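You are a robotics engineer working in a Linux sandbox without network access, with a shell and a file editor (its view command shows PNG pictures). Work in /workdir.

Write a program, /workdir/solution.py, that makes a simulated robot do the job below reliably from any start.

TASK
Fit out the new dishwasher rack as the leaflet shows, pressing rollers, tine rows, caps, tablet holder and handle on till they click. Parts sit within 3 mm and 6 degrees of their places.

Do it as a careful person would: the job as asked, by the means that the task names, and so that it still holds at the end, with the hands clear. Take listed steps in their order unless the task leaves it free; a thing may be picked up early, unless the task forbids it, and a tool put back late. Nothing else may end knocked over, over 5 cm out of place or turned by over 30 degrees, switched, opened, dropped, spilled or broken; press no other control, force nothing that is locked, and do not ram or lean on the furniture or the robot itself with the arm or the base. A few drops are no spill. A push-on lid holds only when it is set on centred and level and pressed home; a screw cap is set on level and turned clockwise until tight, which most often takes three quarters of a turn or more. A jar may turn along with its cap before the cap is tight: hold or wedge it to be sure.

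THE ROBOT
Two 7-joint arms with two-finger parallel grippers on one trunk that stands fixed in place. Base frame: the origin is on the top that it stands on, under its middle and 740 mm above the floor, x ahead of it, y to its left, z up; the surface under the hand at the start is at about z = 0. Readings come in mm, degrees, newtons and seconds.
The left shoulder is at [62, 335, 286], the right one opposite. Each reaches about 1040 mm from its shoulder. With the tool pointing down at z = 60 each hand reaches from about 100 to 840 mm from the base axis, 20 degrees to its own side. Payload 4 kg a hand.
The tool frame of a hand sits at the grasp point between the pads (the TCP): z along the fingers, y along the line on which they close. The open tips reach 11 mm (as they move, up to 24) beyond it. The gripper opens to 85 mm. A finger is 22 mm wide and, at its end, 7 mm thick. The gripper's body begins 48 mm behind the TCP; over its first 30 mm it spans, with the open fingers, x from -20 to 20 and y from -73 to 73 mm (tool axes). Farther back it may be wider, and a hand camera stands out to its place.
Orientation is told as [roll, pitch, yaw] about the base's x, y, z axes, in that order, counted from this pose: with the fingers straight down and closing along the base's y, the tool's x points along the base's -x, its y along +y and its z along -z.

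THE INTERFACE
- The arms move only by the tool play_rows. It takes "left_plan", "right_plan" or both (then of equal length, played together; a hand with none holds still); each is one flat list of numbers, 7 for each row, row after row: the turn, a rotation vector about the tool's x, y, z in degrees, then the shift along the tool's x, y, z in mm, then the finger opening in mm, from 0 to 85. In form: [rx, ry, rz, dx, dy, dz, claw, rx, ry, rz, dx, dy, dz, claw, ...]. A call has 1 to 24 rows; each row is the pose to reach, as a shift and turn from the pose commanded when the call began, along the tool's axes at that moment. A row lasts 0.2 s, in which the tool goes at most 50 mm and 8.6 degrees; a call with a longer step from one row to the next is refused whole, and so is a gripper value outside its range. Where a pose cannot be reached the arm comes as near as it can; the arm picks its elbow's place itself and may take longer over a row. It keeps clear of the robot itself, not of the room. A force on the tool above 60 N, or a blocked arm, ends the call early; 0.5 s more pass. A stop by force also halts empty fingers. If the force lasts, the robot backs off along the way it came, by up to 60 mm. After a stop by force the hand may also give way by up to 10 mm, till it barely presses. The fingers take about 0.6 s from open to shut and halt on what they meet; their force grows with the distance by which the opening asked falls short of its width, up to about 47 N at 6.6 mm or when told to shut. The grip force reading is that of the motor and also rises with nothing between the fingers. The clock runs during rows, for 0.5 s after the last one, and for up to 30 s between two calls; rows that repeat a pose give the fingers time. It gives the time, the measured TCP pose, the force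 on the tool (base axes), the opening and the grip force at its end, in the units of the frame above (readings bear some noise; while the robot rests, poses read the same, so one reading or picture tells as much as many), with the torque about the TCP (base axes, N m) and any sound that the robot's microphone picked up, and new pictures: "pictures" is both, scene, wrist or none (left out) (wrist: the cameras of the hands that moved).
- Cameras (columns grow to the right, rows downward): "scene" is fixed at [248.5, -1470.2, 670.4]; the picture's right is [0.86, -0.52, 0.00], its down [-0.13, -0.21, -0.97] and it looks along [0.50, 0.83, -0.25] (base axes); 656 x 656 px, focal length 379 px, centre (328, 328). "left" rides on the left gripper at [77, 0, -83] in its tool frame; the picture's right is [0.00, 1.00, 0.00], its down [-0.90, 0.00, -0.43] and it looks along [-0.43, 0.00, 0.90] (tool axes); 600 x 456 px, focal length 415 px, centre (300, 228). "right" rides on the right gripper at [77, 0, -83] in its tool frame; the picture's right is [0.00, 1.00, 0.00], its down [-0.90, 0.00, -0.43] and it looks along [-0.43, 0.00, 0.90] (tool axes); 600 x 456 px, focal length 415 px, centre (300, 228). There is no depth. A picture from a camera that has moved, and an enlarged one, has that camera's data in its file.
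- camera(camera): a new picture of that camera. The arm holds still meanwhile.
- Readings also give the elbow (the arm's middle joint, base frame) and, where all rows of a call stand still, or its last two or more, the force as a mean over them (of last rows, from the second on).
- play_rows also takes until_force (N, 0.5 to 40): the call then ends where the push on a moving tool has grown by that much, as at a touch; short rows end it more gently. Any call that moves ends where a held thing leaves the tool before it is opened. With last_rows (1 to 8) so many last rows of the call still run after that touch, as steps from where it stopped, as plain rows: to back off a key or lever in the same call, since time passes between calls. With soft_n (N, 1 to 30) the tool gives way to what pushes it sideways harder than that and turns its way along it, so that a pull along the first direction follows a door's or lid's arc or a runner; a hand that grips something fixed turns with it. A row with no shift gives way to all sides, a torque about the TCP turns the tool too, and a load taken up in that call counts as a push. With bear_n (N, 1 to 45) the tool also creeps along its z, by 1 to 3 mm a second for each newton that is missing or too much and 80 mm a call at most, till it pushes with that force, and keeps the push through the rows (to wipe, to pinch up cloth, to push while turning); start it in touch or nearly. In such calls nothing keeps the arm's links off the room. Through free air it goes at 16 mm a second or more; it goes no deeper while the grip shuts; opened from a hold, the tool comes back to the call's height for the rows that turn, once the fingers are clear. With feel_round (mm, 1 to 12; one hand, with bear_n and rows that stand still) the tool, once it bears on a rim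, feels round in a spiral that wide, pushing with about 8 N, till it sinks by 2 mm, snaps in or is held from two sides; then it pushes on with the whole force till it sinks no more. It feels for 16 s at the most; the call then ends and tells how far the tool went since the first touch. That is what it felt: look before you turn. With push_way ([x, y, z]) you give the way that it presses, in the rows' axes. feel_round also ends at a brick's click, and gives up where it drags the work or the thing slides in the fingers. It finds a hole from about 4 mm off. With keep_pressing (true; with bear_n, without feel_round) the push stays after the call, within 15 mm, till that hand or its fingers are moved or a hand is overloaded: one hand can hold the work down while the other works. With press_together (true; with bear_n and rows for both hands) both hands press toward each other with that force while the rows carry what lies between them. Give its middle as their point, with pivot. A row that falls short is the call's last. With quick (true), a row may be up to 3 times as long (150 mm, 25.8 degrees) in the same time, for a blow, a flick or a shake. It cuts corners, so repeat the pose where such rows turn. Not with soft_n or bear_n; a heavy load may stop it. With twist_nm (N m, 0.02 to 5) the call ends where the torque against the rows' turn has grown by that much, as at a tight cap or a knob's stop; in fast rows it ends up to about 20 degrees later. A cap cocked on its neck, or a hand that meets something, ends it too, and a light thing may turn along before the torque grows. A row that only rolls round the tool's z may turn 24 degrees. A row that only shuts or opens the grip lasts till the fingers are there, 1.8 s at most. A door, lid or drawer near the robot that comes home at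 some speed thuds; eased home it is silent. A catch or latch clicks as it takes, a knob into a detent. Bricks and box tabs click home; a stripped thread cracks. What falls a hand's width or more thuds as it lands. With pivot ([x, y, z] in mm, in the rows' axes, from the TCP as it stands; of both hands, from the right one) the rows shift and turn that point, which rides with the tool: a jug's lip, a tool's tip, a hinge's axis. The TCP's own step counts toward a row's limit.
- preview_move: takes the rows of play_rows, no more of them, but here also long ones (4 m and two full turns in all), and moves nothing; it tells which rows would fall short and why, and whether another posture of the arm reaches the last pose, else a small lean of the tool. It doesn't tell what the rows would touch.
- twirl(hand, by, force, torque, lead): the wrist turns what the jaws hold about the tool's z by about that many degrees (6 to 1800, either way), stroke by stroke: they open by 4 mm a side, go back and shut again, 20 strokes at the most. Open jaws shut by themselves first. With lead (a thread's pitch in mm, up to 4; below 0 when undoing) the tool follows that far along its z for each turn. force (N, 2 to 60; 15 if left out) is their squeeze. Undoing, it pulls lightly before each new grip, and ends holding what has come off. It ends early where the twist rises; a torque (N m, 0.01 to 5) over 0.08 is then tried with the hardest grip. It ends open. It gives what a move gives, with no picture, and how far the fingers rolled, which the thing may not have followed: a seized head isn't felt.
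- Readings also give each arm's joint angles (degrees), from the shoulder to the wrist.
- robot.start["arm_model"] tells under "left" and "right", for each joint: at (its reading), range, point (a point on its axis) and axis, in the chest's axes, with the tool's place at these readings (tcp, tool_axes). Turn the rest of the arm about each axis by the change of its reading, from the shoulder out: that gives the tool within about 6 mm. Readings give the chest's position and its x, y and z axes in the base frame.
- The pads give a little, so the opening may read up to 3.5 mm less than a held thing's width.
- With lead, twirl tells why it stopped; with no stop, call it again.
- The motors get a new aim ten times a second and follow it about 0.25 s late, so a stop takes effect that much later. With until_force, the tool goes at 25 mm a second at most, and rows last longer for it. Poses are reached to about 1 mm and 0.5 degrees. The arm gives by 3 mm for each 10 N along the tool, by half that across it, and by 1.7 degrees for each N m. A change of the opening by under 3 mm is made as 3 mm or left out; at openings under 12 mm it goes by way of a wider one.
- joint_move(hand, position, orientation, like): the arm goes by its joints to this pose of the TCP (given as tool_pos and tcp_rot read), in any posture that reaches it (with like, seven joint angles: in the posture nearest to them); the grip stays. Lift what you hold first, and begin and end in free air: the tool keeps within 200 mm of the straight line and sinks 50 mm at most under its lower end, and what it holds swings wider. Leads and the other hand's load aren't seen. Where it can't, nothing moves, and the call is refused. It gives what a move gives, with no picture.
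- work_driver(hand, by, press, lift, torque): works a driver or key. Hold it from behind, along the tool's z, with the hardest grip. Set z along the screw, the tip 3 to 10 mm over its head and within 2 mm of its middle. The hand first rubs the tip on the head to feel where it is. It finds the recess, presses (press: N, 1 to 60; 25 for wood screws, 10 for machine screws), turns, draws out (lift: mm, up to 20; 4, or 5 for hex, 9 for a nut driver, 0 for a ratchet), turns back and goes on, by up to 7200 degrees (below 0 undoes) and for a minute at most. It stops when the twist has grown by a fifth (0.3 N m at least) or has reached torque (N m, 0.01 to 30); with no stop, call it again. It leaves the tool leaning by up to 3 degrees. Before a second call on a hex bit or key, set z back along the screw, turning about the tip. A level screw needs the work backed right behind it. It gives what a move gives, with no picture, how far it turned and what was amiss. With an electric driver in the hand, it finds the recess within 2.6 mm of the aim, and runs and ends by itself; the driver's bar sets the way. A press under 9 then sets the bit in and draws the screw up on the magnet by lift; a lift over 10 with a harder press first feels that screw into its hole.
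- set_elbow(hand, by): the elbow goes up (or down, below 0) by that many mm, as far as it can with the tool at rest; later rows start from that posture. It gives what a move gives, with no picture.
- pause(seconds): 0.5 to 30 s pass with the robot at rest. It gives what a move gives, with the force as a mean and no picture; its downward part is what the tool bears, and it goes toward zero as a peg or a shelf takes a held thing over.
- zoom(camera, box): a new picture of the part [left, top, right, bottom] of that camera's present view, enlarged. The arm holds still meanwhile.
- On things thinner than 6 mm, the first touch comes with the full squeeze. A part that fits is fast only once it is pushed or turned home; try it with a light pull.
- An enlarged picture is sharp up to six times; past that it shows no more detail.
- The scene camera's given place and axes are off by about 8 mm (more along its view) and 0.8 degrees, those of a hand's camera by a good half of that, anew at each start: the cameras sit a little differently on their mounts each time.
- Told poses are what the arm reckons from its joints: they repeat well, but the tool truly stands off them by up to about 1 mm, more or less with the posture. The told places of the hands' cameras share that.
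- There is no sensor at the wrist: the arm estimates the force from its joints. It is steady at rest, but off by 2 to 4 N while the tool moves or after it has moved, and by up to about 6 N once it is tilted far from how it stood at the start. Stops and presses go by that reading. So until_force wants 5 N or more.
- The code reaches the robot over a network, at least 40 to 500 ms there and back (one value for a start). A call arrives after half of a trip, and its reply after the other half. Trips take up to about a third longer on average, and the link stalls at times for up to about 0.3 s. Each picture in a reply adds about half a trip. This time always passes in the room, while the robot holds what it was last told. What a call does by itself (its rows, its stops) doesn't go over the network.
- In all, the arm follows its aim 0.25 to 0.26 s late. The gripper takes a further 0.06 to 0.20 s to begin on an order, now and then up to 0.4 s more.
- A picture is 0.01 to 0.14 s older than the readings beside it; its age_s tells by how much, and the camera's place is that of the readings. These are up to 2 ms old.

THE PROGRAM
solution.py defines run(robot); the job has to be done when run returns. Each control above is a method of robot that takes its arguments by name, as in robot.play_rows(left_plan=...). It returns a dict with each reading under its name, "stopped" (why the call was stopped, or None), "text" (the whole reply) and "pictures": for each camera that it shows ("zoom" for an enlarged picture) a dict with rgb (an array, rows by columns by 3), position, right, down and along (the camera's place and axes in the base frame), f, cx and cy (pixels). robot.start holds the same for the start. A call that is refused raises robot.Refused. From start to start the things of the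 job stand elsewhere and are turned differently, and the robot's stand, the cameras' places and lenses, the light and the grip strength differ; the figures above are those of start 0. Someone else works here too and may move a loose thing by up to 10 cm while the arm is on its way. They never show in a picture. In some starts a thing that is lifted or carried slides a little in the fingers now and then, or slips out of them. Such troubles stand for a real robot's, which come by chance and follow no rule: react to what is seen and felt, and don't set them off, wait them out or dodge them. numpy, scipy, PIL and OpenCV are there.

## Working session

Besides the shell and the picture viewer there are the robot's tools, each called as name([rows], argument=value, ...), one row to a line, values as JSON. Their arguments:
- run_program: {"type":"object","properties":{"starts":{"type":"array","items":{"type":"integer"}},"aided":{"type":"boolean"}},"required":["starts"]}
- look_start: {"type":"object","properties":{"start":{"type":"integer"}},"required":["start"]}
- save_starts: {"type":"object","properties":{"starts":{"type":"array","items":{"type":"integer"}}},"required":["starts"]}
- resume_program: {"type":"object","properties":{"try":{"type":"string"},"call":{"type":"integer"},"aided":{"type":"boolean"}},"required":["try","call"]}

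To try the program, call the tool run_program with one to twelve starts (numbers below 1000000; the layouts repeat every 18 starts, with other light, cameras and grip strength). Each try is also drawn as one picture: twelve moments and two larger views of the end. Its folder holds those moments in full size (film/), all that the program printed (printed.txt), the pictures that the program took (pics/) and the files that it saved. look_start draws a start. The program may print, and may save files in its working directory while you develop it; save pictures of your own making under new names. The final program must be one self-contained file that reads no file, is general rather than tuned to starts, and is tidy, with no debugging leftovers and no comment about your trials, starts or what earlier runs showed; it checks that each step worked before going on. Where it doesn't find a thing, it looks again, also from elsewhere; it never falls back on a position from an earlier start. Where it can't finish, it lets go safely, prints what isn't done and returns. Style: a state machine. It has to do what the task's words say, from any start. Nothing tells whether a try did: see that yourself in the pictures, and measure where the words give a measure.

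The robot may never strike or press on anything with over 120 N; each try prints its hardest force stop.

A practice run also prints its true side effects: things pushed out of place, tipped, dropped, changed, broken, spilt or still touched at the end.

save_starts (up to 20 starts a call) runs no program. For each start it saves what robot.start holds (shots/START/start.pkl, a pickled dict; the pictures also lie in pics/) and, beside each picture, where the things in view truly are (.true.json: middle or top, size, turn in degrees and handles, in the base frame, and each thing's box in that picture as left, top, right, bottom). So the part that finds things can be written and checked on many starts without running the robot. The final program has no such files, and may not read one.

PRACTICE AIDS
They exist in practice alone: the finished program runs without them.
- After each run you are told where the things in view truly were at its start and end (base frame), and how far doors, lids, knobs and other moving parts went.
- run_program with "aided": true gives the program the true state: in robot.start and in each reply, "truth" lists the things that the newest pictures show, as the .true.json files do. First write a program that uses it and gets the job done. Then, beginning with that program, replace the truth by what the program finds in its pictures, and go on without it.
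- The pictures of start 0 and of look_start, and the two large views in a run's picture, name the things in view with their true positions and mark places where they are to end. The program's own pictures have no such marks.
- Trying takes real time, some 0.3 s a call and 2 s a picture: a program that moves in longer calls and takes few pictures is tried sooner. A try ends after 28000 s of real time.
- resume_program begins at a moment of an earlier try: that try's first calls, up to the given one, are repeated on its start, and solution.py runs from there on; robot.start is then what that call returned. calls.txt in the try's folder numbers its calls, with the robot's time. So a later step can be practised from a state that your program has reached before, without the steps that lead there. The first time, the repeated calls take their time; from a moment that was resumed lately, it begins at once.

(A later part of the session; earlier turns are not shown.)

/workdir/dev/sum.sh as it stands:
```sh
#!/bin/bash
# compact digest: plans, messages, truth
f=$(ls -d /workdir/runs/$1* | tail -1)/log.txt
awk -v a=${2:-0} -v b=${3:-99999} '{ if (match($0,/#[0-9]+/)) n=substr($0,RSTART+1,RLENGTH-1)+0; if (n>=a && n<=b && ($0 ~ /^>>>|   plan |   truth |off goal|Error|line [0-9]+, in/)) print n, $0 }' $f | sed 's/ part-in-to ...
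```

run_program(starts=[5,7,0,2,6,9], aided=true)

```text
start 5: the program ran to its end; ended at 3826 s after 1927 calls; force stops 0; side effects: none; picture: runs/028_start5/film.png
truly, at the start (base frame, mm): wire rack frame middle [499.0, 370.0, 44.0], turned -60.0 degrees; cutlery holder middle [650.0, 544.0, 35.0], turned 43.0 degrees; cutlery divider middle [711.0, 602.0, 45.0], turned 43.0 degrees; tine row middle [371.0, -10.0, 30.0], turned 45.0 degrees; tine row middle [334.0, 26.0, 30.0], turned 45.0 degrees; tine row middle [298.0, 63.0, 30.0], turned 45.0 degrees; tine row middle [230.0, 134.0, 13.0], turned 170.0 degrees; rack handle middle [143.0, 198.0, 9.0], turned -133.0 degrees; roller clip middle [747.0, 422.0, 21.0], turned 43.0 degrees; roller clip middle [787.0, 460.0, 21.0], turned 43.0 degrees; roller clip middle [827.0, 498.0, 21.0], turned 43.0 degrees; roller clip middle [896.0, 538.0, 13.0], turned -150.0 degrees; prong cap middle [385.0, 180.0, 11.0], turned 134.0 degrees; prong cap middle [474.0, 134.0, 7.0], turned -41.0 degrees; prong cap middle [424.0, 79.0, 11.0], turned -17.0 degrees; prong cap middle [312.0, 219.0, 11.0], turned 50.0 degrees
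truly, at the end (base frame, mm): wire rack frame middle [495.0, 361.0, 44.0], turned -77.0 degrees; cutlery holder middle [647.0, 545.0, 35.0], turned 43.0 degrees; cutlery divider middle [707.0, 602.0, 45.0], turned 43.0 degrees; tine row middle [508.0, 410.0, 36.0], turned -77.0 degrees; tine row middle [465.0, 400.0, 36.0], turned -77.0 degrees; tine row middle [423.0, 390.0, 36.0], turned -77.0 degrees; tine row middle [551.0, 420.0, 36.0], turned 103.0 degrees; rack handle middle [143.0, 198.0, 9.0], turned -133.0 degrees; roller clip middle [468.0, 198.0, 19.0], turned 103.0 degrees; roller clip middle [596.0, 228.0, 19.0], turned -77.0 degrees; tablet holder middle [382.0, 70.0, 18.0], turned 108.0 degrees; parts tray middle [311.0, 89.0, 6.0], turned 44.0 degrees
fitted a roller clip
roller clip: it has moved
roller clip: it is not where it was seen
roller clip: it is not where it was seen
fitted a roller clip
fitted a roller clip
roller clip: no way to take it was found
fitted a roller clip
fitted a tine row
fitted a tine row
fitted a tine row
fitted a tine row
fitted a prong cap
prong cap: no way to take it was found
fitted a prong cap
fitted a prong cap
fitted a prong cap
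fitted a prong cap
fitted a prong cap
tablet holder: it did not go on its seat
tablet holder: it did not go on its seat
tablet holder: it did not go on its seat
tablet holder: it did not go on its seat
tablet holder: it did not go on its seat
tablet holder: it did not go on its seat
tablet holder: it did not go on its seat
tablet holder: it did not go on its seat
tablet holder: it did not go on its seat
tablet holder: it did not go on its seat
tablet holder: it did not go on its seat
tablet holder: it did not go on its seat
tablet holder: it did not go on its seat
tablet holder: it did not go on its seat
tablet holder: it did not go on its seat
tablet holder: it did not go on its seat
tablet holder: it did not go on its seat
tablet holder: it did not go on its seat
tablet holder: it did not go on its seat
tablet holder: it did not go on its seat
tablet holder: it did not go on its seat
stopping: too many setbacks
not fitted: tablet holder, cutlery holder, cutlery divider, handle

start 7: the program ran to its end; ended at 2449 s after 1214 calls; force stops 0; side effects: none; picture: runs/028_start7/film.png
truly, at the start (base frame, mm): wire rack frame middle [459.0, 400.0, 44.0], turned 41.0 degrees; cutlery holder middle [663.0, 529.0, 35.0], turned 45.0 degrees; cutlery divider middle [723.0, 588.0, 45.0], turned 45.0 degrees; tine row middle [371.0, -11.0, 30.0], turned 45.0 degrees; tine row middle [334.0, 26.0, 30.0], turned 45.0 degrees; tine row middle [298.0, 63.0, 30.0], turned 45.0 degrees; tine row middle [261.0, 100.0, 30.0], turned 45.0 degrees; rack handle middle [198.0, 127.0, 15.0], turned 45.0 degrees; roller clip middle [764.0, 410.0, 21.0], turned 45.0 degrees; roller clip middle [803.0, 449.0, 21.0], turned 45.0 degrees; roller clip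 middle [841.0, 488.0, 21.0], turned 45.0 degrees; roller clip middle [965.0, 544.0, 9.0], turned 60.0 degrees; prong cap middle [460.0, 95.0, 11.0], turned 168.0 degrees; prong cap middle [423.0, 133.0, 11.0], turned -93.0 degrees; prong cap middle [451.0, 57.0, 11.0], turned -160.0 degrees; tablet holder middle [718.0, 680.0, 18.0], turned 161.0 degrees
truly, at the end (base frame, mm): wire rack frame middle [453.0, 403.0, 44.0], turned 38.0 degrees; cutlery holder middle [501.0, 490.0, 41.0], turned 38.0 degrees; cutlery divider middle [501.0, 491.0, 55.0], turned 38.0 degrees; tine row middle [376.0, 429.0, 36.0], turned 38.0 degrees; tine row middle [403.0, 394.0, 36.0], turned -142.0 degrees; tine row middle [430.0, 360.0, 36.0], turned -142.0 degrees; tine row middle [458.0, 325.0, 36.0], turned 38.0 degrees; rack handle middle [517.0, 322.0, 63.0], turned 38.0 degrees; roller clip middle [374.0, 259.0, 19.0], turned 39.0 degrees; roller clip middle [292.0, 362.0, 19.0], turned -141.0 degrees; roller clip middle [612.0, 447.0, 19.0], turned -140.0 degrees; roller clip middle [531.0, 551.0, 19.0], turned 38.0 degrees; prong cap middle [399.0, 495.0, 87.0], turned -52.0 degrees; prong cap middle [372.0, 474.0, 87.0], turned -22.0 degrees; prong cap middle [345.0, 453.0, 87.0], turned -37.0 degrees; prong cap middle [319.0, 432.0, 87.0], turned -4.0 degrees
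fitted a roller clip
fitted a roller clip
roller clip: it slid in the fingers
fitted a roller clip
fitted a roller clip
fitted a tine row
fitted a tine row
fitted a tine row
fitted a tine row
fitted a prong cap
fitted a prong cap
fitted a prong cap
fitted a prong cap
fitted a prong cap
fitted a prong cap
tablet holder: it is not home
tablet holder: it did not go on its seat
fitted a tablet holder
fitted a cutlery holder
fitted a cutlery divider
fitted a handle
the rack is fitted out

start 0: the program ran to its end; ended at 2237 s after 1231 calls; force stops 0; side effects: none; picture: runs/028_start0/film.png
truly, at the start (base frame, mm): wire rack frame middle [461.0, 394.0, 44.0], turned 46.0 degrees; cutlery holder middle [663.0, 529.0, 35.0], turned 45.0 degrees; cutlery divider middle [722.0, 589.0, 45.0], turned 45.0 degrees; tine row middle [371.0, -10.0, 30.0], turned 45.0 degrees; tine row middle [334.0, 26.0, 30.0], turned 45.0 degrees; tine row middle [298.0, 63.0, 30.0], turned 45.0 degrees; tine row middle [260.0, 126.0, 12.0], turned -124.0 degrees; rack handle middle [167.0, 130.0, 13.0], turned -143.0 degrees; roller clip middle [764.0, 410.0, 21.0], turned 45.0 degrees; roller clip middle [802.0, 449.0, 21.0], turned 45.0 degrees; roller clip middle [841.0, 488.0, 21.0], turned 45.0 degrees; roller clip middle [945.0, 568.0, 9.0], turned -127.0 degrees; prong cap middle [435.0, 118.0, 11.0], turned 173.0 degrees; prong cap middle [298.0, 260.0, 11.0], turned -29.0 degrees; prong cap middle [447.0, 68.0, 11.0], turned -172.0 degrees; prong cap middle [522.0, 96.0, 7.0], turned -4.0 degrees
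truly, at the end (base frame, mm): wire rack frame middle [460.0, 393.0, 44.0], turned 45.0 degrees; cutlery holder middle [497.0, 485.0, 41.0], turned 45.0 degrees; tine row middle [411.0, 378.0, 36.0], turned 45.0 degrees; tine row middle [443.0, 347.0, 36.0], turned 45.0 degrees; tine row middle [474.0, 316.0, 36.0], turned 45.0 degrees; tine row middle [380.0, 409.0, 36.0], turned -135.0 degrees; rack handle middle [533.0, 320.0, 63.0], turned -134.0 degrees; roller clip middle [399.0, 240.0, 19.0], turned 45.0 degrees; roller clip middle [305.0, 333.0, 19.0], turned -135.0 degrees; tablet holder middle [567.0, 416.0, 24.0], turned 47.0 degrees; parts tray middle [311.0, 92.0, 6.0], turned 45.0 degrees; leaflet middle [282.0, 568.0, 133.0], turned 45.0 degrees
fitted a roller clip
fitted a roller clip
fitted a roller clip
fitted a roller clip
fitted a tine row
fitted a tine row
fitted a tine row
fitted a tine row
fitted a prong cap
fitted a prong cap
fitted a prong cap
fitted a prong cap
fitted a prong cap
fitted a prong cap
fitted a tablet holder
fitted a cutlery holder
fitted a cutlery divider
fitted a handle
the rack is fitted out

start 2: the program ran to its end; ended at 2376 s after 1246 calls; force stops 0; side effects: none; picture: runs/028_start2/film.png
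truly, at the start (base frame, mm): wire rack frame middle [485.0, 359.0, 44.0], turned 44.0 degrees; cutlery holder middle [663.0, 529.0, 35.0], turned 45.0 degrees; cutlery divider middle [723.0, 588.0, 45.0], turned 45.0 degrees; tine row middle [364.0, -16.0, 30.0], turned 42.0 degrees; tine row middle [329.0, 23.0, 30.0], turned 42.0 degrees; tine row middle [295.0, 61.0, 30.0], turned 42.0 degrees; tine row middle [260.0, 100.0, 30.0], turned 42.0 degrees; rack handle middle [199.0, 131.0, 15.0], turned 42.0 degrees; roller clip middle [764.0, 410.0, 21.0], turned 45.0 degrees; roller clip middle [803.0, 449.0, 21.0], turned 45.0 degrees; roller clip middle [841.0, 488.0, 21.0], turned 45.0 degrees; roller clip middle [925.0, 597.0, 9.0], turned -96.0 degrees; prong cap middle [446.0, 64.0, 14.0], turned 42.0 degrees; prong cap middle [445.0, 106.0, 11.0], turned -60.0 degrees; prong cap middle [409.0, 147.0, 11.0], turned -63.0 degrees; prong cap middle [366.0, 151.0, 11.0], turned -99.0 degrees
truly, at the end (base frame, mm): wire rack frame middle [487.0, 357.0, 44.0], turned 45.0 degrees; cutlery holder middle [526.0, 450.0, 41.0], turned 45.0 degrees; cutlery divider middle [526.0, 451.0, 55.0], turned 45.0 degrees; tine row middle [407.0, 374.0, 36.0], turned 45.0 degrees; tine row middle [438.0, 343.0, 36.0], turned 45.0 degrees; tine row middle [469.0, 312.0, 36.0], turned 45.0 degrees; tine row middle [500.0, 280.0, 36.0], turned 45.0 degrees; rack handle middle [559.0, 284.0, 63.0], turned 45.0 degrees; roller clip middle [423.0, 205.0, 19.0], turned 45.0 degrees; roller clip middle [331.0, 299.0, 19.0], turned -135.0 degrees; roller clip middle [640.0, 419.0, 19.0], turned -135.0 degrees; roller clip middle [547.0, 513.0, 19.0], turned 44.0 degrees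; prong cap middle [325.0, 347.0, 87.0], turned 147.0 degrees; prong cap middle [446.0, 467.0, 87.0], turned -31.0 degrees; prong cap middle [422.0, 443.0, 87.0], turned -23.0 degrees; prong cap middle [374.0, 395.0, 88.0], turned 75.0 degrees
fitted a roller clip
fitted a roller clip
roller clip: it slid in the fingers
fitted a roller clip
fitted a roller clip
fitted a tine row
fitted a tine row
fitted a tine row
fitted a tine row
fitted a prong cap
fitted a prong cap
fitted a prong cap
fitted a prong cap
fitted a prong cap
fitted a prong cap
fitted a tablet holder
fitted a cutlery holder
fitted a cutlery divider
fitted a handle
the rack is fitted out

start 6: the program ran to its end; ended at 2520 s after 1217 calls; force stops 0; side effects: none; picture: runs/028_start6/film.png
truly, at the start (base frame, mm): wire rack frame middle [483.0, 328.0, 44.0], turned 123.0 degrees; cutlery holder middle [640.0, 540.0, 35.0], turned 46.0 degrees; cutlery divider middle [699.0, 600.0, 45.0], turned 46.0 degrees; tine row middle [365.0, 1.0, 30.0], turned 46.0 degrees; tine row middle [328.0, 37.0, 30.0], turned 46.0 degrees; tine row middle [290.0, 73.0, 30.0], turned 46.0 degrees; tine row middle [252.0, 109.0, 30.0], turned 46.0 degrees; rack handle middle [133.0, 210.0, 9.0], turned 6.0 degrees; roller clip middle [741.0, 422.0, 21.0], turned 46.0 degrees; roller clip middle [780.0, 462.0, 21.0], turned 46.0 degrees; roller clip middle [819.0, 501.0, 21.0], turned 46.0 degrees; roller clip middle [790.0, 586.0, 13.0], turned -60.0 degrees; prong cap middle [381.0, 172.0, 11.0], turned -96.0 degrees; prong cap middle [437.0, 65.0, 11.0], turned -19.0 degrees; prong cap middle [406.0, 108.0, 11.0], turned 28.0 degrees; prong cap middle [270.0, 255.0, 11.0], turned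 -50.0 degrees
truly, at the end (base frame, mm): wire rack frame middle [487.0, 330.0, 44.0], turned 123.0 degrees; cutlery holder middle [406.0, 386.0, 41.0], turned -57.0 degrees; cutlery divider middle [407.0, 386.0, 55.0], turned 122.0 degrees; tine row middle [454.0, 255.0, 36.0], turned 123.0 degrees; tine row middle [491.0, 279.0, 36.0], turned 123.0 degrees; tine row middle [528.0, 303.0, 36.0], turned 123.0 degrees; tine row middle [565.0, 327.0, 36.0], turned 123.0 degrees; rack handle middle [574.0, 386.0, 63.0], turned 123.0 degrees; roller clip middle [623.0, 237.0, 19.0], turned 123.0 degrees; roller clip middle [513.0, 166.0, 19.0], turned 123.0 degrees; roller clip middle [458.0, 493.0, 19.0], turned -59.0 degrees; roller clip middle [347.0, 421.0, 19.0], turned 123.0 degrees; prong cap middle [409.0, 256.0, 87.0], turned 63.0 degrees; prong cap middle [372.0, 313.0, 87.0], turned 68.0 degrees; prong cap middle [391.0, 284.0, 87.0], turned 93.0 degrees; prong cap middle [446.0, 199.0, 87.0], turned 62.0 degrees
fitted a roller clip
fitted a roller clip
fitted a roller clip
fitted a roller clip
fitted a tine row
fitted a tine row
fitted a tine row
fitted a tine row
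fitted a prong cap
fitted a prong cap
fitted a prong cap
fitted a prong cap
fitted a prong cap
fitted a prong cap
tablet holder: it did not go on its seat
tablet holder: it did not go on its seat
tablet holder: it did not go on its seat
tablet holder: it did not go on its seat
fitted a tablet holder
fitted a cutlery holder
fitted a cutlery divider
fitted a handle
the rack is fitted out

start 9: the program ran to its end; ended at 3271 s after 1667 calls; force stops 0; side effects: none; picture: runs/028_start9/film.png
truly, at the start (base frame, mm): wire rack frame middle [452.0, 397.0, 44.0], turned 38.0 degrees; cutlery holder middle [663.0, 529.0, 35.0], turned 45.0 degrees; cutlery divider middle [722.0, 589.0, 45.0], turned 45.0 degrees; tine row middle [371.0, -10.0, 30.0], turned 45.0 degrees; tine row middle [334.0, 26.0, 30.0], turned 45.0 degrees; tine row middle [298.0, 63.0, 30.0], turned 45.0 degrees; tine row middle [261.0, 100.0, 30.0], turned 45.0 degrees; rack handle middle [198.0, 127.0, 15.0], turned 45.0 degrees; roller clip middle [764.0, 410.0, 21.0], turned 45.0 degrees; roller clip middle [802.0, 449.0, 21.0], turned 45.0 degrees; roller clip middle [841.0, 488.0, 21.0], turned 45.0 degrees; roller clip middle [908.0, 501.0, 13.0], turned 108.0 degrees; prong cap middle [450.0, 143.0, 7.0], turned 122.0 degrees; prong cap middle [277.0, 176.0, 11.0], turned 78.0 degrees; prong cap middle [378.0, 145.0, 14.0], turned 45.0 degrees; prong cap middle [397.0, 109.0, 11.0], turned -62.0 degrees
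truly, at the end (base frame, mm): wire rack frame middle [399.0, 404.0, 44.0], turned 34.0 degrees; cutlery holder middle [689.0, 485.0, 35.0], turned 45.0 degrees; cutlery divider middle [722.0, 589.0, 45.0], turned 45.0 degrees; tine row middle [348.0, 398.0, 36.0], turned -146.0 degrees; tine row middle [373.0, 362.0, 36.0], turned -146.0 degrees; tine row middle [398.0, 326.0, 36.0], turned 34.0 degrees; rack handle middle [184.0, 112.0, 15.0], turned 48.0 degrees; roller clip middle [560.0, 437.0, 19.0], turned 33.0 degrees; roller clip middle [485.0, 546.0, 19.0], turned 34.0 degrees; tablet holder middle [405.0, 95.0, 18.0], turned 2.0 degrees; parts tray middle [298.0, 82.0, 6.0], turned 48.0 degrees
fitted a roller clip
fitted a roller clip
fitted a roller clip
fitted a roller clip
fitted a tine row
fitted a tine row
fitted a tine row
fitted a tine row
fitted a prong cap
fitted a prong cap
fitted a prong cap
fitted a prong cap
fitted a prong cap
fitted a prong cap
tablet holder: it did not go on its seat
tablet holder: it did not go on its seat
tablet holder: it did not go on its seat
tablet holder: it did not go on its seat
tablet holder: it did not go on its seat
tablet holder: it did not go on its seat
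tablet holder: it did not go on its seat
tablet holder: it did not go on its seat
tablet holder: it did not go on its seat
tablet holder: it did not go on its seat
tablet holder: it did not go on its seat
tablet holder: it did not go on its seat
tablet holder: it did not go on its seat
tablet holder: it did not go on its seat
tablet holder: it did not go on its seat
tablet holder: it did not go on its seat
tablet holder: it did not go on its seat
tablet holder: it did not go on its seat
tablet holder: it did not go on its seat
tablet holder: it did not go on its seat
tablet holder: it did not go on its seat
stopping: too many setbacks
not fitted: tablet holder, cutlery holder, cutlery divider, handle
```

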